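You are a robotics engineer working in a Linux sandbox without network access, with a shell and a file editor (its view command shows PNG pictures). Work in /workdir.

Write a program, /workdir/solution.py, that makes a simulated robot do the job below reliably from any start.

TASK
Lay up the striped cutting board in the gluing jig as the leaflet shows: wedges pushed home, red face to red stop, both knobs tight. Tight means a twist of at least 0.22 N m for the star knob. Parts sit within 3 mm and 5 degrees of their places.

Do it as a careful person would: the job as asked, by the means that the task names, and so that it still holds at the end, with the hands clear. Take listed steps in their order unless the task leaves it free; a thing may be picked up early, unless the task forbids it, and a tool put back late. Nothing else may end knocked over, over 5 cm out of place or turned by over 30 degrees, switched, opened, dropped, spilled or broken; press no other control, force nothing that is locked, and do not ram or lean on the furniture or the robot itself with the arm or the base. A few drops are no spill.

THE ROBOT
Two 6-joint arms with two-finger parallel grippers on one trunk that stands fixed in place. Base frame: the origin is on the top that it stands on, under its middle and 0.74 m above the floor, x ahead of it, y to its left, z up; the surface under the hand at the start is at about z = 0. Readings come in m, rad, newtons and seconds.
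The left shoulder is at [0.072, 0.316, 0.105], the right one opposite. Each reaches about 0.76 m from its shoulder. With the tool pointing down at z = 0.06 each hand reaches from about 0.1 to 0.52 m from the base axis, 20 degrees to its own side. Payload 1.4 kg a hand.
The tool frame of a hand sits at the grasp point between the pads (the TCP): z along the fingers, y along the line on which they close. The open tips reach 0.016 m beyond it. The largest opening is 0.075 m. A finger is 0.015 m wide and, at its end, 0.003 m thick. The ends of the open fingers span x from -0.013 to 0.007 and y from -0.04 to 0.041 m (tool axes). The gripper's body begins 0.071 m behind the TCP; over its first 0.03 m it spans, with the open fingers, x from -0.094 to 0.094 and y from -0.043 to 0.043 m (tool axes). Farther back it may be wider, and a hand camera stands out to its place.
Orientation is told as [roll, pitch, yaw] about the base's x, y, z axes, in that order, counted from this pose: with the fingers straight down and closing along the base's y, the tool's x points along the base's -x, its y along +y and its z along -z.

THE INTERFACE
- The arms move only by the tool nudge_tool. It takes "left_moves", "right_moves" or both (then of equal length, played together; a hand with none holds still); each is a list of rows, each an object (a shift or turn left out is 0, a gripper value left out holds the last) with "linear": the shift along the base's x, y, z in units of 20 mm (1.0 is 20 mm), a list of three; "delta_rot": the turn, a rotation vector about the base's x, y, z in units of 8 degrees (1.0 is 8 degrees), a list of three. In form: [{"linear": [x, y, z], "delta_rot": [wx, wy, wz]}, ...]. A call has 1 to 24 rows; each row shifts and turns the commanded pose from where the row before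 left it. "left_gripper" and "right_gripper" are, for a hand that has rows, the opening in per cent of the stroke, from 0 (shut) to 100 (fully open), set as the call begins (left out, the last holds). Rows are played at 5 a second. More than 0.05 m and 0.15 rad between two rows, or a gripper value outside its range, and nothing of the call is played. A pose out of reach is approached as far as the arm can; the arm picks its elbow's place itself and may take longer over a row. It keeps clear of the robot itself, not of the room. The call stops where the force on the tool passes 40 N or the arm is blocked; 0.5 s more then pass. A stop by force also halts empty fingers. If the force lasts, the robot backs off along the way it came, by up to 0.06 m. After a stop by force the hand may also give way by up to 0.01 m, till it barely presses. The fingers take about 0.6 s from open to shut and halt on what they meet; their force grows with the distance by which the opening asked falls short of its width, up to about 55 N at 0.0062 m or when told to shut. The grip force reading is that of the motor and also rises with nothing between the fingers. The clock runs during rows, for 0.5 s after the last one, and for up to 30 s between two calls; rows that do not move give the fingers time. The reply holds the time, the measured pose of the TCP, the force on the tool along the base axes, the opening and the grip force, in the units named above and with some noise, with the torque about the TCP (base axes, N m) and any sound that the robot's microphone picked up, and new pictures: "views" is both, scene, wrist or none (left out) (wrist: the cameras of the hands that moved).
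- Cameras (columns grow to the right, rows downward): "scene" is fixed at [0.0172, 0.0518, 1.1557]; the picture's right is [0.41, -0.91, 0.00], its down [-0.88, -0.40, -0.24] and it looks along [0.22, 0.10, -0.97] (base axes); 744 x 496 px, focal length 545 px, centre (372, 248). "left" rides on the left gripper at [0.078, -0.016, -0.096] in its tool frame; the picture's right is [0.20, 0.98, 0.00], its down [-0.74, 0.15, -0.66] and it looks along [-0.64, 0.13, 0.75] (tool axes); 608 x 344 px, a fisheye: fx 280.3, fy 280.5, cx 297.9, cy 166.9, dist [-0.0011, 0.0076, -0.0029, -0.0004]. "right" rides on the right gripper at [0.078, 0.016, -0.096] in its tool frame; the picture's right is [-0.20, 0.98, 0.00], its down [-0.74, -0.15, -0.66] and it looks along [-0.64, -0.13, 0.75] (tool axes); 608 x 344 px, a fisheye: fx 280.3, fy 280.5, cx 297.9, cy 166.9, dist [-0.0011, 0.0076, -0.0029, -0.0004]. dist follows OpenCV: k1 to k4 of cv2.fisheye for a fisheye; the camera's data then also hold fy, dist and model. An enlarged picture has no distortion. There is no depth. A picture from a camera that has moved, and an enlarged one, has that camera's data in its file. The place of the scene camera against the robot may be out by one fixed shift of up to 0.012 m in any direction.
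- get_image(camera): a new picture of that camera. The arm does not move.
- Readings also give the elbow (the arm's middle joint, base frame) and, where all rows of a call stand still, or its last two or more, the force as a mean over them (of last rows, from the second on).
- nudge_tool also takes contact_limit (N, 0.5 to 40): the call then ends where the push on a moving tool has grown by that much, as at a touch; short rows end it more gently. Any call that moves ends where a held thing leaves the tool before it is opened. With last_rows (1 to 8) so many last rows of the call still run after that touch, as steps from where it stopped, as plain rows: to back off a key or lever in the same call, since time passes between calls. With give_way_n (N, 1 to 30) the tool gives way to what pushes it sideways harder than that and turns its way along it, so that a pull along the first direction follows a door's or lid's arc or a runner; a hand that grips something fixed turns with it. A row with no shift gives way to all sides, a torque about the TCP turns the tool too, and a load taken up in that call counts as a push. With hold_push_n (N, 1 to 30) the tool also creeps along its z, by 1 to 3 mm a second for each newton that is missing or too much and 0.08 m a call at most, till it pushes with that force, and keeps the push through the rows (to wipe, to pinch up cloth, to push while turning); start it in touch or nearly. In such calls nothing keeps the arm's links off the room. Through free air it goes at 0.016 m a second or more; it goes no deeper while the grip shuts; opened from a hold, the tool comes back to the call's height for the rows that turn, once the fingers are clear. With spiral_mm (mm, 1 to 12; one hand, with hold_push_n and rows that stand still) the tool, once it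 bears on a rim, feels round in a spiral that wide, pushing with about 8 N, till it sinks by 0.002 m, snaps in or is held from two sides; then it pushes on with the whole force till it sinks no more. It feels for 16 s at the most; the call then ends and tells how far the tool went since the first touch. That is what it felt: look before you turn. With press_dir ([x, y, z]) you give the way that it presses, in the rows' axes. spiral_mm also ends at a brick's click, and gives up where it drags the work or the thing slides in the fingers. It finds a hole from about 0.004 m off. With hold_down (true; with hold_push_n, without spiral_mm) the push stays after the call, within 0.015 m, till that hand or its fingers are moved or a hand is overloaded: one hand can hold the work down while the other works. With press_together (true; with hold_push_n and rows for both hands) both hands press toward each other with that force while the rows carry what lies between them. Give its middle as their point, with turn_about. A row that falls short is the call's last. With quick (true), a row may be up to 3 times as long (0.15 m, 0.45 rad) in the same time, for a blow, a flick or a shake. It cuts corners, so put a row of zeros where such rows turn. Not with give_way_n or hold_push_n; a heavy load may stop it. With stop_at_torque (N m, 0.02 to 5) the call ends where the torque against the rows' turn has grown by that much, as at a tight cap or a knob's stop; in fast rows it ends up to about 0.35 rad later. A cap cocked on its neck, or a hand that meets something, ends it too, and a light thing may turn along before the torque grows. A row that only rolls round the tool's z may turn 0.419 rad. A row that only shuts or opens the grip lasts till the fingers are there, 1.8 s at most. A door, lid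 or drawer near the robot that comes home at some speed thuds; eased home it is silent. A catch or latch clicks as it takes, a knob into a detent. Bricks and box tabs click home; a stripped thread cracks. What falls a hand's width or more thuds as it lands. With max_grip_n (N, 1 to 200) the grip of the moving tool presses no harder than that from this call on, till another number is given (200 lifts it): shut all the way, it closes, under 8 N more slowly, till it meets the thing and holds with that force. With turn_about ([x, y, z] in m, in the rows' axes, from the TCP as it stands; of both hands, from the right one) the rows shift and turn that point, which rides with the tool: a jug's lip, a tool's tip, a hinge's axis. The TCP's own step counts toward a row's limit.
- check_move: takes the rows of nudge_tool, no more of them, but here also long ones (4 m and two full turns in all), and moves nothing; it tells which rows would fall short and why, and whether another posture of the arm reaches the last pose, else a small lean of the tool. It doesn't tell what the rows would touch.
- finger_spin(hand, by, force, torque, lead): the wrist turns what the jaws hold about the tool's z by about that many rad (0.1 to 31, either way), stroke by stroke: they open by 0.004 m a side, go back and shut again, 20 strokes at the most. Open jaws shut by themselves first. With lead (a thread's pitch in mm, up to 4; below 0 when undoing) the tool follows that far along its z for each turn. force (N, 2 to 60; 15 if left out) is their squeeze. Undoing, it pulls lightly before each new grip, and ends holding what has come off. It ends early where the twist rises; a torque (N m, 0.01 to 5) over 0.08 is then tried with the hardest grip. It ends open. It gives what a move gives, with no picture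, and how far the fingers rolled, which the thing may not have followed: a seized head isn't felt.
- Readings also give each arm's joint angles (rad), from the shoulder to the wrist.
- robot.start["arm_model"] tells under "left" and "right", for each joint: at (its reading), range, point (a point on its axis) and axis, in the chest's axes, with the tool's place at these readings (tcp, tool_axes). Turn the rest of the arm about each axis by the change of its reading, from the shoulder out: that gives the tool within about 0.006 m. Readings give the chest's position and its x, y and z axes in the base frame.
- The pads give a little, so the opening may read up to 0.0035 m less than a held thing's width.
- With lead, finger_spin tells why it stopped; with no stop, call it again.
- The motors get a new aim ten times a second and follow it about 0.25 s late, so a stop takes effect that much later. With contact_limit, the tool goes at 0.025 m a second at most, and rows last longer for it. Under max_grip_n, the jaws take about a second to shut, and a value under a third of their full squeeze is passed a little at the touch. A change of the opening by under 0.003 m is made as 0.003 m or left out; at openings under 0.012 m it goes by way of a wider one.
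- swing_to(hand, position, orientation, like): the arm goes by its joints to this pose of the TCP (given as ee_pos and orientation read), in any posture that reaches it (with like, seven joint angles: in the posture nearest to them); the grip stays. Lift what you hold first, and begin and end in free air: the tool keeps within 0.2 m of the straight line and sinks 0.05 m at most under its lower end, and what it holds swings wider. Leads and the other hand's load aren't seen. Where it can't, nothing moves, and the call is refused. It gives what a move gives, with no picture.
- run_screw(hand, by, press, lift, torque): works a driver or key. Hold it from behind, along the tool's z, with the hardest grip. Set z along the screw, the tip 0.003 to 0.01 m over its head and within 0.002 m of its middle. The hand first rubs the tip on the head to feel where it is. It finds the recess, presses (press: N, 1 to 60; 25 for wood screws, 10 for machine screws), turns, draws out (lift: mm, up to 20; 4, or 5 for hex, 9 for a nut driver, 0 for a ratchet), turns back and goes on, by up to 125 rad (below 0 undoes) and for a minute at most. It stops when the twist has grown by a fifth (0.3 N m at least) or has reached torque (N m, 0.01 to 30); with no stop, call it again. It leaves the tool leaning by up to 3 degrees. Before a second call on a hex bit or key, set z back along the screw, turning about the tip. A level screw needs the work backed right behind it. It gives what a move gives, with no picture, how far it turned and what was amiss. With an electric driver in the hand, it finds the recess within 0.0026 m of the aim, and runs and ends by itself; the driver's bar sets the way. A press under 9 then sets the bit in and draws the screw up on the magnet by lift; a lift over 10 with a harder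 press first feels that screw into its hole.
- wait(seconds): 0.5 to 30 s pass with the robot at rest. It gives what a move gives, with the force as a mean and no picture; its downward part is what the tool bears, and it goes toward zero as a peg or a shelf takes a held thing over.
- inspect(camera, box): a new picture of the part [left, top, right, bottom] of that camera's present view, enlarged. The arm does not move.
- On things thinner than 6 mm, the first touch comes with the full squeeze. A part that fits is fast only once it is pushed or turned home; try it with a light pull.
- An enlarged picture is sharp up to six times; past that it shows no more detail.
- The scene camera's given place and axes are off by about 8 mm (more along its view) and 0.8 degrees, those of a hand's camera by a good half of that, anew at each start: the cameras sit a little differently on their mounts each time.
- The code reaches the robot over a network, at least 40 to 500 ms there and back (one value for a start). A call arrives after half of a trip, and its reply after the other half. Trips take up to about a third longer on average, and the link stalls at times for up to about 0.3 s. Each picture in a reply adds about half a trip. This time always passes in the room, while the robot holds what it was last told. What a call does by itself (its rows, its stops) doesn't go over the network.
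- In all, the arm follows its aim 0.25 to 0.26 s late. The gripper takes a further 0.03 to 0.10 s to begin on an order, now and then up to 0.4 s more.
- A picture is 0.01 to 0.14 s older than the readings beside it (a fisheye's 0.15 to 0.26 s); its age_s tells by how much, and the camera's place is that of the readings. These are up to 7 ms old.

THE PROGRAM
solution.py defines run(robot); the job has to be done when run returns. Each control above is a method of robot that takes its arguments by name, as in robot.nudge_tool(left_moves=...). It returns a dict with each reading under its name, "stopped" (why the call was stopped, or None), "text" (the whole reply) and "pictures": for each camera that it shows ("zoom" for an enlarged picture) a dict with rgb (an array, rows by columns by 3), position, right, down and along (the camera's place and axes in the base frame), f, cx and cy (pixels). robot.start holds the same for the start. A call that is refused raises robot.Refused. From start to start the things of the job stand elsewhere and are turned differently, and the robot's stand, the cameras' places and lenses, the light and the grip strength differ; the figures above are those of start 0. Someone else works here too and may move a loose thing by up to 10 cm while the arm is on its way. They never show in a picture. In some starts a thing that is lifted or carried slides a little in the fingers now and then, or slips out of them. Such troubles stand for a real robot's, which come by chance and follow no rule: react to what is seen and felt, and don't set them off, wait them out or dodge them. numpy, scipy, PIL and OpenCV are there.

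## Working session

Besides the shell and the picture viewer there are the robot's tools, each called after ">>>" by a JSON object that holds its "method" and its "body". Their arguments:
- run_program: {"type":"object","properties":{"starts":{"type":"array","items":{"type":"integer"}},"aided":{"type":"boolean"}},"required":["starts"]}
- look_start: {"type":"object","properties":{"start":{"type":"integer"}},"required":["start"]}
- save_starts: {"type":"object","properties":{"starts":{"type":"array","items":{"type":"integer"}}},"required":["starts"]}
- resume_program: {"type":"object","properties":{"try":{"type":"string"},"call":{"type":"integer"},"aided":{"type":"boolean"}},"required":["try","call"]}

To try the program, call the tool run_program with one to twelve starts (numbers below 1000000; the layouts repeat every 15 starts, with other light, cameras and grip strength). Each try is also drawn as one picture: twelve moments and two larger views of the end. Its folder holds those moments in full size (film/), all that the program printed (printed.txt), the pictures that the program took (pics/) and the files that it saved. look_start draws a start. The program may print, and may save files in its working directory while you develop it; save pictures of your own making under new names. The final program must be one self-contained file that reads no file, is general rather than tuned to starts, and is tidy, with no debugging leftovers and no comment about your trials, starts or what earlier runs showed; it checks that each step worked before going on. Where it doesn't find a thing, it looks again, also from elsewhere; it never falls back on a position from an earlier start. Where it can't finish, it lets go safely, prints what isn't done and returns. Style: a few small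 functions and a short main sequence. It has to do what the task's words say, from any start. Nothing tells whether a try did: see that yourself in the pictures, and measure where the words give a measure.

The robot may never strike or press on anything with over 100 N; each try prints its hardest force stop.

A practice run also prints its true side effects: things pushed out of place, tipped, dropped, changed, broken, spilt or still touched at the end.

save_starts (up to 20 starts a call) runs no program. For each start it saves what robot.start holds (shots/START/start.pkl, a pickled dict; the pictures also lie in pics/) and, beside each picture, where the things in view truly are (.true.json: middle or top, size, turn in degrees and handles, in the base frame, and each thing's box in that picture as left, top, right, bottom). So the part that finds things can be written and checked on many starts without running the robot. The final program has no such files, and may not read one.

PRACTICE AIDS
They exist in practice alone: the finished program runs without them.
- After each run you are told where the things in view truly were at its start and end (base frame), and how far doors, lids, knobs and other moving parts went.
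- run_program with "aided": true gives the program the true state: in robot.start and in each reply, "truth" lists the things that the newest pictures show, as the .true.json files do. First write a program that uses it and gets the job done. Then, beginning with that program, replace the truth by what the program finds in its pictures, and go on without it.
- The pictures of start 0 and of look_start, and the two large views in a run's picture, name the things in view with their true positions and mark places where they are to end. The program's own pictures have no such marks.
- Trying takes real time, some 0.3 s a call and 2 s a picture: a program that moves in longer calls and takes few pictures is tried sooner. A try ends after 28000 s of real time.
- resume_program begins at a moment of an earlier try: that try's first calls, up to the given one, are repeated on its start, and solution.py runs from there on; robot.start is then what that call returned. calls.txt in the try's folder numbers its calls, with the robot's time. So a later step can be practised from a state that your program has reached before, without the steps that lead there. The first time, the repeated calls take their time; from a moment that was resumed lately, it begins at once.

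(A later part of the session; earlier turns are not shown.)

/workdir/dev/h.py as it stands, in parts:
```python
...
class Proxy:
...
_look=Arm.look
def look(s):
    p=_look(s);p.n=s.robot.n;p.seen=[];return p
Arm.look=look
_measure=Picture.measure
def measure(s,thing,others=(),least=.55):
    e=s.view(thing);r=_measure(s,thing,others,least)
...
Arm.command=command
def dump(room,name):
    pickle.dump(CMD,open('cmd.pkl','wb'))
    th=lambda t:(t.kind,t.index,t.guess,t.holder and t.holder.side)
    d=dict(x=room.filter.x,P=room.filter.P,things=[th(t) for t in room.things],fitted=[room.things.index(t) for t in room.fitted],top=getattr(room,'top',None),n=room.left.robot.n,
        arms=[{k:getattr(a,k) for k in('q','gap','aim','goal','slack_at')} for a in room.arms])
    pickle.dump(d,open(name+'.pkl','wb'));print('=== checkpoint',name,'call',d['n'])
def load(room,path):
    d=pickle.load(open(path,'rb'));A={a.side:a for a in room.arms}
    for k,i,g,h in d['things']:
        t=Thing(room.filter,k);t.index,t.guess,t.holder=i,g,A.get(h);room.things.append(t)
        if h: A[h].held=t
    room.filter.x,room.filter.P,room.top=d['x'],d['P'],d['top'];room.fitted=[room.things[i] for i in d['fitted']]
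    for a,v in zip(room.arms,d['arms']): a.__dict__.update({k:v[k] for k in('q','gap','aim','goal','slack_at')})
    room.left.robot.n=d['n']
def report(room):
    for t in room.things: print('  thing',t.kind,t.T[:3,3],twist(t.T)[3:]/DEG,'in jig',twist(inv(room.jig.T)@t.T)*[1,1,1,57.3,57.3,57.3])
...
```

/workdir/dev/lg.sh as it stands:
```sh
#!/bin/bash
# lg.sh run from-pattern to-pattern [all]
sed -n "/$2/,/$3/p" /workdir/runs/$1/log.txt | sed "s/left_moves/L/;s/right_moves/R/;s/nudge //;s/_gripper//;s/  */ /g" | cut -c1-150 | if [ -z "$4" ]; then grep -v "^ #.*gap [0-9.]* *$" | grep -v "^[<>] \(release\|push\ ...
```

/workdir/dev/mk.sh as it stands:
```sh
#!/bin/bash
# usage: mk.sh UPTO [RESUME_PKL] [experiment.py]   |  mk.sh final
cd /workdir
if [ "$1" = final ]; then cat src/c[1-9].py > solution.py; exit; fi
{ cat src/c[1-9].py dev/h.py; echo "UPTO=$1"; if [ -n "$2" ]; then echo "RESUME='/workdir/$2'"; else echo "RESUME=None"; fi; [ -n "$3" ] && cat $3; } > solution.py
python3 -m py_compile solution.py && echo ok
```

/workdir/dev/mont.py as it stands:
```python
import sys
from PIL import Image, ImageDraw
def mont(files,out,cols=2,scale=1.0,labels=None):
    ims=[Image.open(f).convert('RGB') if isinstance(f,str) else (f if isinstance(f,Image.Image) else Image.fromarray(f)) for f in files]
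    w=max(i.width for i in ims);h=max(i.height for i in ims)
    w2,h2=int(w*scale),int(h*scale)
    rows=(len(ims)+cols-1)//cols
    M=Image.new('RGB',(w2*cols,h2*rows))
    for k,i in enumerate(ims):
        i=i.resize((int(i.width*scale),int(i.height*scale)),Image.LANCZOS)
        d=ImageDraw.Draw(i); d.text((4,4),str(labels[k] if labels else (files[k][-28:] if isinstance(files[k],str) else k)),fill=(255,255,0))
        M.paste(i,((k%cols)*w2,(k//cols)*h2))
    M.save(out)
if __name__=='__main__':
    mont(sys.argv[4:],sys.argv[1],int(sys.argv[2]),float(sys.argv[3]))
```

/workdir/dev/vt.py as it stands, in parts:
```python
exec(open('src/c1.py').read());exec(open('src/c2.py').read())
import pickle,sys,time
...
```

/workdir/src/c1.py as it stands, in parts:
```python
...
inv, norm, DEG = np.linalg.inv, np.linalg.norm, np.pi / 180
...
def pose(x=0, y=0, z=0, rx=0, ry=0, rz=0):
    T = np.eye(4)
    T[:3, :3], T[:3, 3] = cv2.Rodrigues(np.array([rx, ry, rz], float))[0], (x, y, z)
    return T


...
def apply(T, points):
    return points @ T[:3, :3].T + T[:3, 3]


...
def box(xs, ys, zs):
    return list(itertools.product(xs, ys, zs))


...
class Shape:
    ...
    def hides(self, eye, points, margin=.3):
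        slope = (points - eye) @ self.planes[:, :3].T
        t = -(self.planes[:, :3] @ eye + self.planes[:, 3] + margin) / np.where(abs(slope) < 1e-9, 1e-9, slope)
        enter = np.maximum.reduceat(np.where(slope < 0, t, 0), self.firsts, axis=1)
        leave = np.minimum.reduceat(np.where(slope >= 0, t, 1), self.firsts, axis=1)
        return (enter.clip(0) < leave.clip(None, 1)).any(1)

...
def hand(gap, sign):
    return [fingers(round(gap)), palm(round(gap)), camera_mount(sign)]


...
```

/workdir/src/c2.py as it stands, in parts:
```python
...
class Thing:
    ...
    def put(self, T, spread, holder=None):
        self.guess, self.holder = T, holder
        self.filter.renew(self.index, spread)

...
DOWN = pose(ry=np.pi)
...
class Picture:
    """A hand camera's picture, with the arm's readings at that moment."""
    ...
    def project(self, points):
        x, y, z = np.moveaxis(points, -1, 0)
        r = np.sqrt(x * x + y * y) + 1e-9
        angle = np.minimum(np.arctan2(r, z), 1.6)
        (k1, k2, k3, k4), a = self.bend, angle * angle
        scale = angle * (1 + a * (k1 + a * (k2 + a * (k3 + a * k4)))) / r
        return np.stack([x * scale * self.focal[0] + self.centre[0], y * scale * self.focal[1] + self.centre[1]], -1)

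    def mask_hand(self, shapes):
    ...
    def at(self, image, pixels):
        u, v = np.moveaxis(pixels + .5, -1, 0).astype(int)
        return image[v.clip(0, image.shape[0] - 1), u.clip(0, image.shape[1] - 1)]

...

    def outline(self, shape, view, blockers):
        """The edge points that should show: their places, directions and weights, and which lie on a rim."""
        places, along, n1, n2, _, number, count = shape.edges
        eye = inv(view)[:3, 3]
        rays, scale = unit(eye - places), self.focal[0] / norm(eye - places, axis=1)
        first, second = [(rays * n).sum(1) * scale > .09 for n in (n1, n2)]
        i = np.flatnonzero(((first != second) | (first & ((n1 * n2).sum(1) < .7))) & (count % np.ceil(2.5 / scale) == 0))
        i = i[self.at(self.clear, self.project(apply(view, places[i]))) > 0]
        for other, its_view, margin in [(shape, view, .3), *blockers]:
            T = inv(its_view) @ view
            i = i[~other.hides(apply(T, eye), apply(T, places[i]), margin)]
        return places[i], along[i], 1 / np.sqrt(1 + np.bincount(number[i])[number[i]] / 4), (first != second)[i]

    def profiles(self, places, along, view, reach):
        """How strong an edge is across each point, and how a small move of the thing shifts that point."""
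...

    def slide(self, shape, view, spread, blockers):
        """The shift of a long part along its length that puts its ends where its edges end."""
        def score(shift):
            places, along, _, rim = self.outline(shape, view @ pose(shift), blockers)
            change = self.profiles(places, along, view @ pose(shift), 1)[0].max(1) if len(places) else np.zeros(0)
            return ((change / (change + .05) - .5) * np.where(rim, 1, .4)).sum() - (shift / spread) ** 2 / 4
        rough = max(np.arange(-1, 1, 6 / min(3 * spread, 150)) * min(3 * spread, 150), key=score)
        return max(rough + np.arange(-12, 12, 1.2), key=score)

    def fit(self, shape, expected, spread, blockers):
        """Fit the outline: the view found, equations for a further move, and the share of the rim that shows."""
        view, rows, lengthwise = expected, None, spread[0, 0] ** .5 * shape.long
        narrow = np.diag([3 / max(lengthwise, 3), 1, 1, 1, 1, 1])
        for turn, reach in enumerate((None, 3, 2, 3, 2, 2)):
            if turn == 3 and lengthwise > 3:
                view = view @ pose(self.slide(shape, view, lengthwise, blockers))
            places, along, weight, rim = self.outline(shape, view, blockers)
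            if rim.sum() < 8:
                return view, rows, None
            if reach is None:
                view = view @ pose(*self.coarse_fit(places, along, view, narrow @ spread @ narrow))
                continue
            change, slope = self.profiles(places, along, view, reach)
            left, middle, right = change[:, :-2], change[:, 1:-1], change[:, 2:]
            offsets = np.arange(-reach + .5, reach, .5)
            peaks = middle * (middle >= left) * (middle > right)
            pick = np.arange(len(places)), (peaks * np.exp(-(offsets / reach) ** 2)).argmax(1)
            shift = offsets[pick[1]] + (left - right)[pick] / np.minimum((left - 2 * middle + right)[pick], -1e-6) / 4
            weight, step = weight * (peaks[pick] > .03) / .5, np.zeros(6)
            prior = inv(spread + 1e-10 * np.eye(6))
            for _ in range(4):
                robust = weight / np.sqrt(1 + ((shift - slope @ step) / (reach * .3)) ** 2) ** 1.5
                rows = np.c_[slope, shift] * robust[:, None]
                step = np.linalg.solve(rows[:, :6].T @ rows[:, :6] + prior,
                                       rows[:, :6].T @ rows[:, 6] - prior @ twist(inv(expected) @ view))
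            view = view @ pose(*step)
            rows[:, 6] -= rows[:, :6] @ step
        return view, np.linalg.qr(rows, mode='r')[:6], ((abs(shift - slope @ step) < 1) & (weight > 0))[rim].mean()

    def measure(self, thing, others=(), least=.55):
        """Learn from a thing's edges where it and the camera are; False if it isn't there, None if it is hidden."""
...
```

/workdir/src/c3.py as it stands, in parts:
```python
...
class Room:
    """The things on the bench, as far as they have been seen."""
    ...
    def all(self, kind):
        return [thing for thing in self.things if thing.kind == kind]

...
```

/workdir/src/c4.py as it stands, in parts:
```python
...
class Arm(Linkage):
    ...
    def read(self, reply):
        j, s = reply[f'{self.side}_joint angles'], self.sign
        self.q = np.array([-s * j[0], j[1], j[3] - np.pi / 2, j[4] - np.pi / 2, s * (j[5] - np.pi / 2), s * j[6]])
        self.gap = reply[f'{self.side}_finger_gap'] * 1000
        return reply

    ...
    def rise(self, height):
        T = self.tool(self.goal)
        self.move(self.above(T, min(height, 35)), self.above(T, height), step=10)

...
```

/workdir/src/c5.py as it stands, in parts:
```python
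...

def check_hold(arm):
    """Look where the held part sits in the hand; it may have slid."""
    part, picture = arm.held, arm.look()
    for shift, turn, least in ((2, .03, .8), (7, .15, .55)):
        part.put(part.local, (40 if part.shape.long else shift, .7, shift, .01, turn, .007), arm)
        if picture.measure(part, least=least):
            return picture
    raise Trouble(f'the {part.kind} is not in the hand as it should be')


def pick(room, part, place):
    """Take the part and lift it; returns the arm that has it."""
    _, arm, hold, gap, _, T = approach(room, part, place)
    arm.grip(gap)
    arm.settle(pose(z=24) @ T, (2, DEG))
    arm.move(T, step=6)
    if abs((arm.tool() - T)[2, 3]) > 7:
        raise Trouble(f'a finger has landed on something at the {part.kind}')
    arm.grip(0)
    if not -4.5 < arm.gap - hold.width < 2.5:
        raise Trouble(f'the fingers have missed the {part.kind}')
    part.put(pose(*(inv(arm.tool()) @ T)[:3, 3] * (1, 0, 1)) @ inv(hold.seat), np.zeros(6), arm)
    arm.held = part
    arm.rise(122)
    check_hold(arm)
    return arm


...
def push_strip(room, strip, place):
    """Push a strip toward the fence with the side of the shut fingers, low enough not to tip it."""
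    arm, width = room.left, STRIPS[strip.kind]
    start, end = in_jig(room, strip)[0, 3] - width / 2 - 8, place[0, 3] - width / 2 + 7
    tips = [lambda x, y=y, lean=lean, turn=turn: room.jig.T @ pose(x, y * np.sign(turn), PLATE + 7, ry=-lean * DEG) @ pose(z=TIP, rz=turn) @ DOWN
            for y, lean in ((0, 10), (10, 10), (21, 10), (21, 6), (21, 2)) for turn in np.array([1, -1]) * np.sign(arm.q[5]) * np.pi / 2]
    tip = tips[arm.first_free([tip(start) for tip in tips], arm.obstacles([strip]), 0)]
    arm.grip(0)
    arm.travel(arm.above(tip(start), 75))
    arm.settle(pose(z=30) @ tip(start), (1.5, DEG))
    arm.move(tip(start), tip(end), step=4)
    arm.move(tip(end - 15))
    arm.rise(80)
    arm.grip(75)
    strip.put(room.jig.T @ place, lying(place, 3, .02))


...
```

```bash
cd /workdir; dev/lg.sh 016_start0 "=== fit" "Traceback" | head -120; ls runs/016_start0/o*
```

```text
=== fit maple
> approach maple 
 seek #188 maple 0.70 [570. 513.82] 2
 measure#188 maple True share 1.00 moved [-53.09 0.72 -1.37 -0.01 0.21 -3.54]
 miss [-1.86 -0.96 3.17] [-0.23 -0.29 -0.09] dq [ 0.05 -1.03 1.11 -0.32 -0.33 -0.05]
 measure#190 maple True share 0.99 moved [ 1.52 -0.04 -1.39 -0.05 0.19 0.07]
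< approach cpu 1.5 ('cost 7.1', 'left', array([20.26, -3.69, 29.13, 21.95, -9.88, -1.92]), np.int64(46))
 miss [-1. -0.25 5.92] [-0.11 -0.82 -0.06] dq [ 0.11 -1.41 1.23 -0.61 -0.38 -0.06]
 settled [-0.1 -1.28 -0.89] [-0.1 0.06 0.2 ]
 miss [-0.69 -1.38 -2.59] [-0.25 0.78 0.21] dq [-0.12 0.91 -1.18 1.19 0.08 0.34]
 miss [ 1.19 0.7 -7.29] [-0.27 0.46 0.13] dq [ 0.07 0.64 0.43 -0.52 -0.09 0.12]
 measure#199 maple True share 0.99 moved [ 8.67 1.06 0.64 -0.09 0.13 -0.48]
< check_hold cpu 0.1 [ 12.07 -1. 26.63 0.13 -10.13 0.46]
 miss [-1.16 -1.38 -2.12] [-0.19 0.17 -0.01] dq [-0.22 0.03 0.44 -0.41 -0.24 0.22]
 measure#202 maple True share 0.99 moved [-0.04 -0.11 0.08 -0.11 -0.09 0.01]
< check_hold cpu 0.2 [ 12.15 -0.94 26.53 0.24 -10.04 0.44]
 measure#202 jig True share 0.68 moved [-0.7 -1.52 -0.1 -0.08 0.09 -0.17]
< hover cpu 0.6 
 miss [-0.29 -0.41 -1.96] [-0.2 0.17 0.18] dq [ 0.06 0.16 0.27 -0.37 -0.25 0.13]
 settled [-1.76 0.57 -1.26] [0.24 0.47 0.08]
 miss [-1.58 -3.62 2.09] [ 0.21 0.2 -0.02] dq [-0.91 0.03 -0.53 0.61 0.17 0.9 ]
 miss [-0.98 0.12 -4.45] [ 0.22 0.66 -0.05] dq [-0.03 0.42 0.62 -0.33 -0.05 -0.02]
 measure#216 jig True share 0.83 moved [-0.47 3.05 -1.09 0.17 0.17 0.21]
 measure#216 maple True share 1.00 moved [-4.52 -0.76 -0.89 0.25 -1.11 -0.39]
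released [ 0.01 -11.43 -1.72 0. -0.01 -0.01]
 miss [-1.22 0.61 -0.95] [0.24 0.03 0.46] dq [-0.16 0.02 0.23 -0.03 0.27 0.59]
 settled [-0.11 0.43 -1.26] [ 0.13 0.2 -0.09]
 miss [-9.87 -1.35 -2.48] [0.4 1.57 0.08] dq [-1.07 -0.08 0.51 1.24 -0.35 1.2 ]
 miss [-3.52 0.23 -3.15] [0.3 0.91 0.29] dq [-0.23 0.49 0.22 0.29 -0.18 0.54]
 miss [-2.48 0.67 -3.91] [0.18 0.75 0.28] dq [-0.02 0.23 0.61 -0.07 -0.21 0.32]
 measure#230 jig True share 0.75 moved [ 0.48 -0.5 -0.03 -0.11 -0.04 -0.06]
 measure#230 maple True share 0.97 moved [-0.68 -0.9 -0.36 -0.13 -0.22 -0.07]
pushed [-0.68 -0.9 -0.35 -0. -0. -0. ]
=== checkpoint c5 call 230
=== fit cherry
> approach cherry 
 seek #234 cherry 0.65 [186.6 447.36] -91
 measure#234 cherry True share 1.00 moved [43.52 -1.89 0.01 0.01 0.01 -0.56]
 miss [-1.76 -0.43 -0.77] [0.08 0.3 0.24] dq [ 0.15 -0.19 0.31 -0.02 0.3 0.1 ]
 measure#236 jig True share 1.00 moved [ 1.13 1.53 0.5 0.08 -0.11 0.2 ]
 measure#236 cherry True share 1.00 moved [ 1.46 -0.94 -0.2 0.02 -0.02 -0.18]
< approach cpu 1.0 ('cost 0.3', 'left', array([22., 0., 30., 0., 0., 0.]), np.int64(56))
 miss [-1.46 0.71 -0.68] [0.26 0.27 0.4 ] dq [ 0.23 -0.12 0.2 -0.15 0.38 0.17]
 settled [-1.46 0.71 -0.68] [0.26 0.27 0.4 ]
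 miss [-3.16 -1.03 -1.74] [-0.1 0.37 0.28] dq [ 0.43 -0.19 0.59 -0.12 0.26 -0.15]
 miss [-0.29 -0.34 -3.74] [0.06 0.14 0.05] dq [-0.09 -0.16 0.97 -0.77 0.15 0.14]
 measure#242 cherry True share 0.99 moved [-0.92 0.54 -0.7 -0.21 -0.42 -0.02]
< check_hold cpu 0.1 [22.12 -0.63 28.46 0.21 0.42 0.02]
 miss [-0.04 -0.83 0.31] [ 0.03 -0.38 -0.21] dq [-0.31 -0.23 0.16 -0.24 0.22 0.11]
 measure#246 cherry True share 0.96 moved [29.28 -0.84 2.88 0.37 0.94 0.28]
< check_hold cpu 0.1 [-7.58 0.4 25.46 -0.16 -0.52 -0.25]
 measure#246 jig True share 0.73 moved [ 0.56 0.55 0.39 0.02 -0.08 0.16]
< hover cpu 0.7 
 miss [-1.24 -2.88 -3.28] [-0.01 0.2 -0.27] dq [-0.66 0.36 0.42 -0.58 -0.13 0.39]
 settled [-0.37 0.48 -1.35] [-0.26 0.06 -0.21]
 miss [ 0.67 -4.31 8.98] [-0.22 -0.97 -0.16] dq [-0.95 -1.09 -1.14 1.22 0.22 0.79]
 miss [-0.75 -0.25 -2.84] [ 0.16 0.6 -0.05] dq [-0.06 0.41 0.3 -0.1 -0.12 0. ]
 measure#256 jig True share 0.81 moved [-0.64 0.05 -0.41 0.04 0.08 -0.23]
 measure#256 cherry True share 0.98 moved [-33.09 -0.75 4.21 0.11 2.64 -0.59]
released [-27.7 -8.68 10.1 0.02 0.04 -0.01]
 miss [-0.71 -0. -0.88] [ 0.08 -0.06 0.44] dq [-0.15 0.01 0.21 -0.19 0.15 0.59]
 settled [-0.71 -0. -0.88] [ 0.08 -0.06 0.44]
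 miss [-13.56 1.42 -2.21] [ 0.53 2.49 -0.01] dq [-0.83 -0.31 0.75 2.02 -0.89 0.86]
 miss [-3.42 2.83 -1.44] [0.13 0.99 0.41] dq [ 0.43 0.02 0.28 0.61 -0.46 0. ]
 miss [-1.75 -0.29 -4.02] [0.23 0.63 0.14] dq [-0.18 0.38 0.58 -0.28 -0.15 0.32]
 measure#265 jig True share 0.82 moved [ 0.76 -0.3 0.48 -0.07 -0.12 -0.06]
 measure#265 cherry False share 0.54 moved [0. 0. 0. 0. 0. 0.]
Traceback (most recent call last):
 File "solution.py", line 1140, in fit
 method(room, part, place)
 ~~~~~~^^^^^^^^^^^^^^^^^^^
 File "solution.py", line 1113, in lay_strip
 print('pushed', twist(inv(place) @ inspect(room, strip, (2.5, 3, 3, .02, .03, .02))).round(3))
 ~~~~~~~^^^^^^^^^^^^^^^^^^^^^^^^^^^^^^^^^^^^^^^^^
 File "solution.py", line 1190, in g
 t=time.process_time();print('>',f.__name__,*[x.kind if isinstance(x,Thing) else x.side if isinstance(x,Arm) else '' for x in a]);r=f(*a,**k)
 ~^^^^^^^^
 File "solution.py", line 1082, in inspect
 raise Trouble(f'the {part.kind} is not where it was put')
<run_path>.Trouble: the cherry is not where it was put

=== checkpoint cx call 265
 thing jig [430.41 225.96 0.35] [ 0.05 0.18 -0.02] in jig [-0. 0. 0. 0. 0. 0.]
 thing leaflet [589.69 196.65 -0.04] [ 0.05 0.33 -5. ] in jig [159.28 -29.25 0.13 0. 0.15 -4.98]
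 thing walnut [368.26 226.5 19.7 ] [ 1.07 0.22 -89.99] in jig [-62.21 0.53 19.15 1.17 0.04 -89.97]
 thing caul [328.96 -64.78 -0.42] [ 0.11 0.05 -89.51] in jig [-101.34 -290.79 -0.84 0.21 -0.13 -89.49]
 thing padauk [345.46 226.75 19.03] [ 0.64 0.37 -89.97] in jig [-85.02 0.77 18.41 0.74 0.19 -89.96]
 thing maple [330.55 226.69 17.76] [ -0.35 0.14 -90.08] in jig [-99.92 0.7 17.1 -0.25 -0.04 -90.07]
 thing maple [391.64 227.4 18.14] [ -0.14 0.88 -89.93] in jig [-38.83 1.43 17.66 -0.04 0.7 -89.91]
 thing cherry [415.15 226.62 19.31] [ 1.03 0.57 -90. ] in jig [-15.32 0.67 18.91 1.13 0.39 -89.98]
 thing cherry [308.46 226. 18.14] [ -0.1 0.19 -90.02] in jig [-122.01 -0. 17.41 0. 0.01 -90. ]
 thing tub [ 635.24 -267.79 -0.09] [-0.01 0. 34.08] in jig [ 205.03 -493.67 0.62 -0.11 -0.16 34.1 ]
 thing wedge [ 447.97 -188.33 -0.28] [ -0.12 0.01 -61.82] in jig [ 17.73 -414.29 -0.22 -0.07 -0.18 -61.8 ]
 thing wedge [403.61 -46.65 -0.03] [ -0.15 0.13 179.72] in jig [ -26.7 -272.62 -0.23 -0.43 0.21 179.75]
 thing knob [ 382.96 -249.53 -0.03] [ 0.03 0.03 164.89] in jig [ -47.26 -475.51 -0.12 -0.23 0.07 164.93]
 thing knob [ 488.86 -300.68 0.23] [ -0.06 -0.05 -12.28] in jig [ 58.66 -526.62 0.52 -0.09 -0.23 -12.26]
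runs/016_start0/o188.png
runs/016_start0/o190.png
runs/016_start0/o199.png
runs/016_start0/o202.png
runs/016_start0/o216.png
runs/016_start0/o230.png
runs/016_start0/o234.png
runs/016_start0/o236.png
runs/016_start0/o242.png
runs/016_start0/o246.png
runs/016_start0/o256.png
runs/016_start0/o265.png
```

```bash
cd /workdir && python3 dev/mont.py dev/m1.png 2 1 runs/016_start0/o{242,246,199,202,256,265}.png
```

```text
(no output)
```

View /workdir/dev/m1.png

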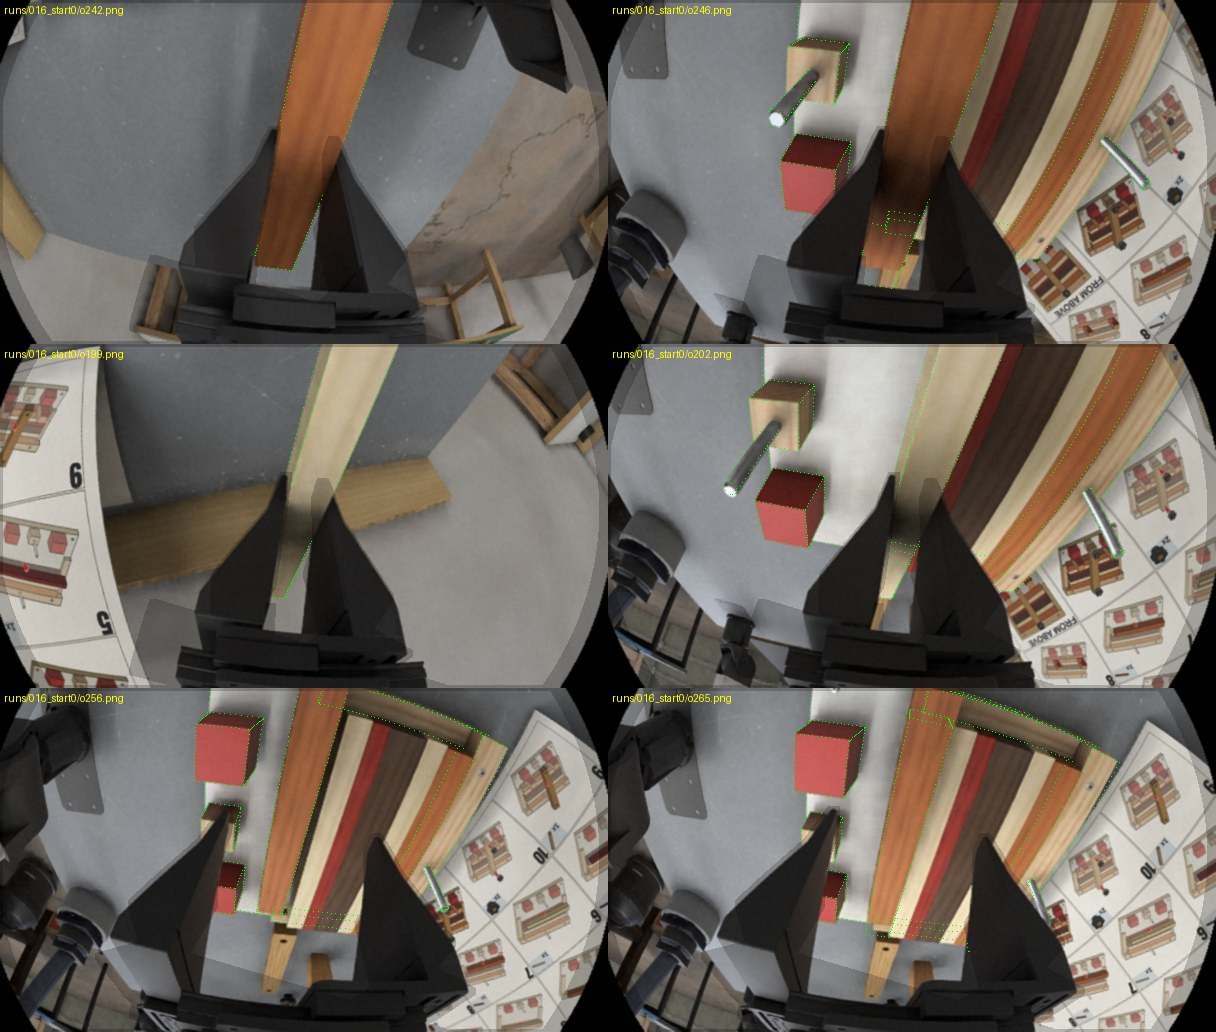

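```bash
cd /workdir && python3 - <<'E'
s=open('src/c2.py').read()
old=s[s.index('    def slide(self'):s.index('    def fit(self')]
new='''    def slide(self, shape, view, spread, blockers):
        """The shift of a long part along its length that puts its ends where its edges and its colour end."""
        spine = np.array(box(np.arange(-270, 270), (0,), shape.high[2:]))
        pixels, lengths = self.project(apply(view, spine)), spine[:, 0]
        shown, chroma = self.shows(spine, view, blockers), self.at(self.tints, pixels)[:, :2]
        own = np.median(chroma[shown & (abs(lengths) < 90)], axis=0) if (shown & (abs(lengths) < 90)).any() else 0
        alike = (1 / (1 + (norm(chroma - own, axis=1) / .11) ** 4) - .5) * shown * norm(np.gradient(pixels, axis=0), axis=1)

        def score(shift):
            places, along, _, rim = self.outline(shape, view @ pose(shift), blockers)
            change = self.profiles(places, along, view @ pose(shift), 1)[0].max(1) if len(places) else np.zeros(0)
            edges = ((change / (change + .05) - .5) * np.where(rim, 1, .4)).sum()
            return edges + .4 * alike[abs(lengths - shift) < shape.high[0]].sum() - (shift / spread) ** 2 / 2
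        rough = max(np.arange(-1, 1, 6 / min(3 * spread, 150)) * min(3 * spread, 150), key=score)
        return max(rough + np.arange(-12, 12, 1.2), key=score)

'''
s=s.replace(old,new)
s=s.replace('''        i = i[self.at(self.clear, self.project(apply(view, places[i]))) > 0]
        for other, its_view, margin in [(shape, view, .3), *blockers]:
            T = inv(its_view) @ view
            i = i[~other.hides(apply(T, eye), apply(T, places[i]), margin)]
        return places''','''        i = i[self.shows(places[i], view, [(shape, view, .3), *blockers])]
        return places''')
s=s.replace('''    def outline(self''','''    def shows(self, points, view, blockers):
        """Which of these points of a thing lie in the picture with nothing before them."""
        shown = self.at(self.clear, self.project(apply(view, points))) > 0
        for shape, its_view, margin in blockers:
            shown[shown] = ~shape.hides(inv(its_view)[:3, 3], apply(inv(its_view) @ view, points[shown]), margin)
        return shown

    def outline(self''')
open('src/c2.py','w').write(s)
s=open('dev/h.py').read()
s=s.replace('''    p=_look(s);p.n=s.robot.n;p.seen=[];return p''','''    p=_look(s);p.n=s.robot.n;p.seen=[]
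    if s.robot.r is not None and hasattr(s.robot,'last'):
        d=dict(s.robot.last['pictures'][s.side]);d['rgb']=cv2.imencode('.png',d['rgb'])[1];dump(s.room,'s%03d'%p.n,dict(pic=d,side=s.side))
    return p''')
s=s.replace("def dump(room,name):\n    pickle.dump(CMD,open('cmd.pkl','wb'))","def dump(room,name,more={}):")
s=s.replace("pickle.dump(d,open(name+'.pkl','wb'));print('=== checkpoint',name,'call',d['n'])","pickle.dump({**d,**more},open(name+'.pkl','wb'))\n    if not more: print('=== checkpoint',name,'call',d['n'])")
s=s.replace("    room.left.robot.n=d['n']\n","    room.left.robot.n=d['n'];return d\n")
open('dev/h.py','w').write(s)
E
cat > dev/off.py <<'E'
# offline access to a saved look: room,pic=state('016_start0',246)
import glob,os,pickle,json,sys
os.makedirs('/tmp/off',exist_ok=True);os.chdir('/tmp/off')
exec(''.join(open(f).read() for f in sorted(glob.glob('/workdir/src/c[1-9].py')))+open('/workdir/dev/h.py').read())
print=_print
class Dummy:
    start=pickle.load(open('/workdir/shots/0/start.pkl','rb'));Refused=Exception
def state(run,n):
    room=Room(Proxy(Dummy));d=load(room,f'/workdir/runs/{run}/s{n:03d}.pkl');arm=room.arms[d['side']=='right']
    p=Picture(arm,{**d['pic'],'rgb':cv2.imdecode(d['pic']['rgb'],1)});p.mask_hand(hand(arm.gap,arm.sign)[:2]);p.n=n;p.seen=[]
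    return room,p
E
cat > dev/t4.py <<'E'
exec(open('dev/off.py').read())
room=Room(Proxy(Dummy));load(room,'/workdir/runs/016_start0/cx.pkl');a=room.left
fs=sorted(glob.glob('/workdir/runs/016_start0/pics/*left.png'));print([f[-12:-9] for f in fs])
for f,kind,loc in [(fs[-4],'cherry',(22,0,28.5)),(fs[-3],'cherry',(22,0,28.5))]:
  for sp in (40,8):
    d=json.load(open(f[:-3]+'json'));d['rgb']=cv2.imread(f)[...,::-1];a.gap=26;p=Picture(a,d);p.mask_hand(hand(26,1)[:2]);p.n=1;p.seen=[]
    t=room.all(kind)[0];t.put(inv(pose(*loc)@DOWN),(sp,.7,2,.01,.03,.007),a);p.measure(t)
E
OMP_NUM_THREADS=1 python3 dev/t4.py
```

```text
['221', '224', '227', '236', '240', '255', '270', '274', '276', '282', '287', '298', '307']
    measure#1 cherry True share 1.00 moved [ 0.57  0.56 -0.21 -0.21 -0.33  0.02]
    measure#1 cherry True share 1.00 moved [ 0.5   0.56 -0.2  -0.21 -0.34  0.01]
    measure#1 cherry True share 0.99 moved [-4.14 -0.46  3.39  0.24  0.24  0.15]
    measure#1 cherry True share 0.99 moved [-2.99 -0.43  3.28  0.23  0.51  0.21]
```

```bash
cd /workdir && python3 - <<'E'
s=open('src/c5.py').read()
s=s.replace('''def check_hold(arm):''','''def check_hold(arm, along=8):''')
s=s.replace("(40 if part.shape.long else shift, .7","(along if part.shape.long else shift, .7")
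s=s.replace('''    arm.rise(122)
    check_hold(arm)''','''    arm.rise(80)
    check_hold(arm, 40)''')
open('src/c5.py','w').write(s)
E
dev/mk.sh 8 runs/016_start0/c5.pkl
```

```text
ok
```

>>> {"method": "resume_program", "body": {"try": "016_start0", "call": 230}}

```text
start 0: the program ran to its end; ended at 839 s after 144 calls; force stops 0; side effects: none; picture: runs/017_start0/film.png
truly, at the start (base frame, m): cherry strip middle [0.308, 0.511, 0.015], turned -74.0 degrees; maple strip middle [0.231, -0.075, 0.015], turned 96.0 degrees; walnut strip middle [0.142, 0.052, 0.015], turned -89.0 degrees; padauk strip middle [0.232, 0.544, 0.015], turned -91.0 degrees; maple strip middle [0.521, 0.519, 0.015], turned 179.0 degrees; cherry strip middle [0.188, 0.405, 0.015], turned 88.0 degrees; wedge middle [0.453, -0.183, 0.033], turned -151.0 degrees; wedge middle [0.409, -0.042, 0.033], turned 90.0 degrees; oak caul middle [0.334, -0.06, 0.013], turned 0.0 degrees; star knob middle [0.387, -0.244, 0.012], turned 105.0 degrees; star knob middle [0.495, -0.294, 0.012], turned -11.0 degrees; lid middle [0.637, -0.26, 0.088], turned -90.0 degrees; hand cleaner tub middle [0.637, -0.26, 0.045], turned -90.0 degrees
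truly, at the end (base frame, m): cherry strip middle [0.421, 0.229, 0.033], turned 90.0 degrees; maple strip middle [0.398, 0.231, 0.033], turned 90.0 degrees; walnut strip middle [0.374, 0.229, 0.033], turned -90.0 degrees; padauk strip middle [0.352, 0.23, 0.033], turned 90.0 degrees; maple strip middle [0.336, 0.231, 0.033], turned 90.0 degrees; cherry strip middle [0.314, 0.229, 0.033], turned -90.0 degrees; wedge middle [0.281, 0.306, 0.055], turned -90.0 degrees; wedge middle [0.25, -0.055, 0.033], turned 180.0 degrees; oak caul middle [0.334, -0.06, 0.013], turned 0.0 degrees; star knob middle [0.387, -0.244, 0.012], turned 105.0 degrees; star knob middle [0.495, -0.294, 0.012], turned -11.0 degrees; narrow rail middle [0.172, -0.691, 0.01], turned -89.0 degrees; wide rail middle [0.172, -0.774, 0.01], turned -91.0 degrees; narrow rail middle [0.172, -0.862, 0.01], turned -88.0 degrees; leaflet middle [0.594, 0.2, 0.133], turned -95.0 degrees; lid middle [0.637, -0.26, 0.088], turned -90.0 degrees
FAIL Trouble('the left arm stopped: stopped in row 6 (left hand): the held thing left the tool; the commanded pose is now the measured one')
fitted 7 calls 374 cpu 12
```

```bash
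cd /workdir && dev/lg.sh 017_start0 "checkpoint c6" "Traceback" | grep -v "measure#[0-9]* \(maple\|cherry\|walnut\|padauk\|caul\|knob\|tub\)" | cut -c1-130; ls runs/017_start0/o*|tr '\n' ' '
```

```text
=== checkpoint c6 call 269
=== fit wedge
> approach wedge 
 seek #274 wedge 0.84 [ 448.44 -189.65] -54
 measure#274 wedge True share 1.00 moved [-1.02 0.02 0.43 -0.07 0.05 -7.2 ]
 miss [ 0.06 -0.21 5.37] [ 0.27 -0.82 -0.32] dq [-0.09 -0.97 0.31 -0.23 0.12 -0.23]
 measure#276 wedge True share 1.00 moved [-0.1 -0.42 0.12 -0.05 -0.05 -0.17]
< approach cpu 1.4 ('cost 26.7', 'right', array([ 0., 0., 60., 0., 0., 0.]), np.int64(58))
 miss [-0.21 -0.77 5.94] [ 0.21 -0.56 -0.31] dq [-0.15 -0.78 -0.11 0.27 0.11 -0.16]
 settled [1.21 0.46 0.33] [-0.1 -0.1 -0.02]
 miss [-0.85 0.04 -2.79] [-0.15 0.18 -0.02] dq [ 0.07 0.06 0.54 -0.41 -0.12 -0.1 ]
 miss [-2.63 -0.06 -8.02] [-0.22 1.48 -0.16] dq [ 0.04 0.61 0.87 0.02 0.02 -0.2 ]
> check_hold right 
 measure#288 wedge True share 0.93 moved [-0.27 -0.26 1. 0.22 -1.06 -0.01]
< check_hold cpu 0.1 [ 0.95 0.48 56.44 -0.22 1.06 0.01]
> put_down right wedge 
> free_spot right wedge 
< free_spot cpu 0.9 
> check_hold right
 measure#290 wedge True share 0.91 moved [ 0.06 -0.03 -0.05 0.01 -0.01 0.03]
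< check_hold cpu 0.1 [ 0.9 0.51 56.48 -0.23 1.07 -0.02]
 measure#290 wedge True share 0.96 moved [-0.16 -0.18 0.2 0.03 0.08 0.09]
 miss [-3.57 -0.43 3.21] [0.17 0.47 0.01] dq [ 0.1 -0.6 -0.02 0.89 0.42 -0.08]
 miss [-1.8 -1.45 -3.57] [-0.38 0.75 -0.01] dq [-0.09 0.21 0.73 -0.1 0.12 0.09]
< put_down cpu 1.4 
> approach wedge 
 measure#301 wedge True share 1.00 moved [ 0. -0.03 0.04 -0. 0.01 -0. ]
 seek #301 wedge 0.93 [ 225.21 -129.14] -8
 measure#301 wedge True share 0.93 moved [ 0.01 -0.44 0.34 -0.13 0.02 -4.71]
 miss [-1.82 -0.33 1.64] [-0.11 -0.12 0.15] dq [-0.25 -0.23 0.01 0.11 0.11 0.4 ]
 measure#303 wedge True share 0.80 moved [ 0. -0.05 0.01 -0.01 0. 0.02]
 measure#303 wedge True share 0.91 moved [-0.39 0.1 0.55 -0.08 0.08 -0.06]
< approach cpu 1.0 ('cost 1.7', 'left', array([ -1.74, 0. , 59.85, 0. , -10. , 0. ]), np.int64(58))
 miss [-1.12 -0.02 -2.37] [0.35 0.07 0.26] dq [-0.16 0.29 0.03 0.07 0.11 0.41]
 settled [-0.13 0.91 -0.6 ] [ 0.16 0.22 -0.27]
 miss [-0.56 0.59 -2.91] [ 0.35 0.31 -0.27] dq [ 0.01 0.33 0.11 -0.05 -0.19 -0.27]
 miss [-0.17 0.52 -7.9 ] [ 0.92 0.37 -0.3 ] dq [-0. 0.54 0.87 -0.46 -0.07 -0.3 ]
 measure#314 wedge True share 0.95 moved [ 1.65 0.95 1.38 0.19 -1.19 -0.05]
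< check_hold cpu 0.1 [-2.59 -0.76 55.3 -0.19 -8.81 0.07]
 miss [-0.17 -0.98 -1.47] [-0.37 0.44 -0.45] dq [-0.01 0.37 0.07 -0. -0.43 -0.38]
 measure#317 wedge True share 1.00 moved [-0.58 0.29 0.02 0.28 1.26 0.07]
< check_hold cpu 0.1 [ -3.22 -0.78 55.23 -0.47 -10.07 0.02]
 measure#317 jig True share 0.70 moved [-0.52 -1.63 1.15 -0.25 0. -0.27]
< hover cpu 0.3 
 miss [ 0.54 -1.08 -1.97] [ 0.01 0.37 -0. ] dq [-0.3 0.48 0.11 -0.22 0.06 0.29]
 settled [ 0.43 -0.52 -0.36] [-0.18 -0.14 -0.28]
 miss [-0.86 -0.58 7.85] [-0.37 -0.31 0.38] dq [ 0.19 -0.79 -1.23 1.7 -0.35 0.26]
wedge in [-0.58 -0.92 7.86 -0.01 -0.01 0.01]
 miss [-0.25 -0.49 10.36] [-0.48 -0.54 0.48] dq [ 0.3 -1.01 -1.65 2.11 -0.46 0.26]
wedge pressed [ 0.24 -0.92 5.38 -0.01 -0.01 0.01]
 miss [-0.57 -0.9 13.11] [-0.48 -0.54 0.36] dq [ 0.19 -1.25 -2.11 2.82 -0.46 0.26]
wedge pressed [-0.09 -1.33 3.14 -0.01 -0.01 0.01]
 miss [-0.26 -0.89 17.24] [-0.46 -1.16 0.36] dq [ 0.19 -2.04 -2.51 3.37 -0.46 0.25]
wedge pressed [ 0.82 -1.3 2.32 -0.01 -0.02 0.01]
 miss [-0.86 -0.19 20.01] [-0.5 -1.1 0.47] dq [ 0.43 -2.33 -2.94 4.16 -0.52 0.14]
wedge pressed [ 0.15 -0.63 0.07 -0.01 -0.02 0.01]
 miss [-0.02 -0.39 3.5 ] [-0.44 -1.21 0.36] dq [ 0.3 -1.35 0.18 -0.06 -0.46 0.15]
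 miss [-1.33 0.05 -5.26] [ 0.01 0.22 -0.05] dq [ 0. -0.3 1.43 -0.92 0.01 -0.06]
 measure#331 jig True share 0.88 moved [ 0.75 0.39 -0.74 0.06 0. -0.01]
 measure#331 wedge True share 0.79 moved [-0.66 -2.05 1.6 -1.15 0.35 -0.7 ]
wedge [ 0.45 -2.82 4.2 -0.03 -0.01 -0.01]
=== checkpoint c7 call 331
=== fit wedge
> approach wedge 
 measure#336 jig True share 0.77 moved [-1.42 -1.36 -3.96 -0.23 0.53 -0.16]
 seek #336 wedge 0.55 [402.42 -44.19] -156
 measure#336 wedge True share 0.92 moved [ 0.08 2.71 0.13 -0.01 0.03 -24.11]
 miss [-3.1 0.05 0.34] [ 0.32 -0.02 0.01] dq [ 0.14 -0.97 1.54 -0.76 0.23 -0.16]
 measure#338 jig True share 0.79 moved [ 0.9 -1.48 0.41 -0.07 -0.08 -0.1 ]
 seek #338 tub 0.26 [ 669.21 -316.53] 12
 measure#338 wedge True share 0.88 moved [-0.44 0.43 0.24 -0. -0.02 -0.63]
< approach cpu 1.4 ('cost 27.6', 'right', array([ 1.74, -0. , 59.85, 15.69, -0. , 179.33]), np.int64(58))
 miss [-3.08 1.06 3.42] [ 0.4 -0.06 0.32] dq [ 0.23 -0.83 0.6 -0.07 0.31 0.05]
 settled [ 0.96 -0.14 -1.34] [-0.15 0.09 -0.2 ]
 miss [-0.52 -1.49 -3.27] [-0.43 0.5 -0.2 ] dq [-0.09 0.45 0.01 0.21 -0.09 -0.09]
 miss [-1.47 -2. -7.13] [-0.83 1.02 -0.29] dq [-0.06 0.48 0.83 0.03 -0.14 -0.19]
> check_hold right 
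 measure#349 wedge False share 0.79 moved [ 0. -0. -0. 0. 0. 0.]
 measure#349 wedge True share 0.69 moved [-4.2 0.37 -2.17 -0.14 3.88 -0.1 ]
< check_hold cpu 0.1 [ 2.41 -0.5 59.04 -9.6 0.2 -179.65]
> put_down right wedge 
> free_spot right wedge 
< free_spot cpu 0.5 
> check_hold right
 measure#351 wedge True share 0.82 moved [ 0.22 -0.1 1. 0.23 1.72 0.15]
< check_hold cpu 0.1 [ 0.45 -0.17 58.08 6.91 0.14 179.84]
 miss [-0.45 0.03 3.27] [ 0.31 -0.19 -0.44] dq [ 0.01 -0.53 -0.12 0.24 -0.01 -0.46]
 miss [-1.24 -1.69 -3.4 ] [-0.66 0.59 -0.01] dq [-0.03 0.29 0.49 0.11 0.1 0.03]
< put_down cpu 0.9 
> approach wedge 
 seek #361 wedge 0.84 [241.98 -53.18] -82
 measure#361 wedge True share 0.94 moved [ 0.14 -0.35 0.51 -0.09 -0.05 -7.34]
 miss [-2.83 -0.05 0.64] [ 0.01 0.27 -0. ] dq [-0.25 -0.15 0.1 0.16 -0.25 0.25]
 measure#363 wedge True share 0.92 moved [-1.09 -0.17 0.31 -0.11 -0.14 -0.6 ]
< approach cpu 1.0 ('cost 0.2', 'left', array([ 0., 0., 60., 0., 0., 0.]), np.int64(58))
 miss [-3.65 -1.27 0.77] [ 0.14 0.39 -0.19] dq [-0.41 0.24 -0.55 0.58 -0.31 0.22]
 settled [ 0.85 -1.91 1.01] [-0.35 -0.19 -0.03]
 miss [ 0.1 -2.41 3.51] [-0.5 -0.26 -0.09] dq [-0.13 -0.09 -0.74 0.24 0.04 0.05]
 #374 839.3 {'L': 11} [0.2404, -0.0668, 0.1097] F [-0.6, -0.1, -0.3] gap 0.0 stopped in row 6 (left hand): the held thing left the
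 TEXT ['stopped in row 6 (left hand): the held thing left the tool; the commanded pose is now the measured one']
Traceback (most recent call last):
runs/017_start0/o234.png runs/017_start0/o236.png runs/017_start0/o244.png runs/017_start0/o248.png runs/017_start0/o259.png runs/017_start0/o269.png runs/017_start0/o274.png runs/017_start0/o276.png runs/017_start0/o288.png runs/017_start0/o290.png runs/017_start0/o301.png runs/017_start0/o303.png runs/017_start0/o314.png runs/017_start0/o317.png runs/017_start0/o331.png runs/017_start0/o336.png runs/017_start0/o338.png runs/017_start0/o349.png runs/017_start0/o351.png runs/017_start0/o361.png runs/017_start0/o363.png 
```

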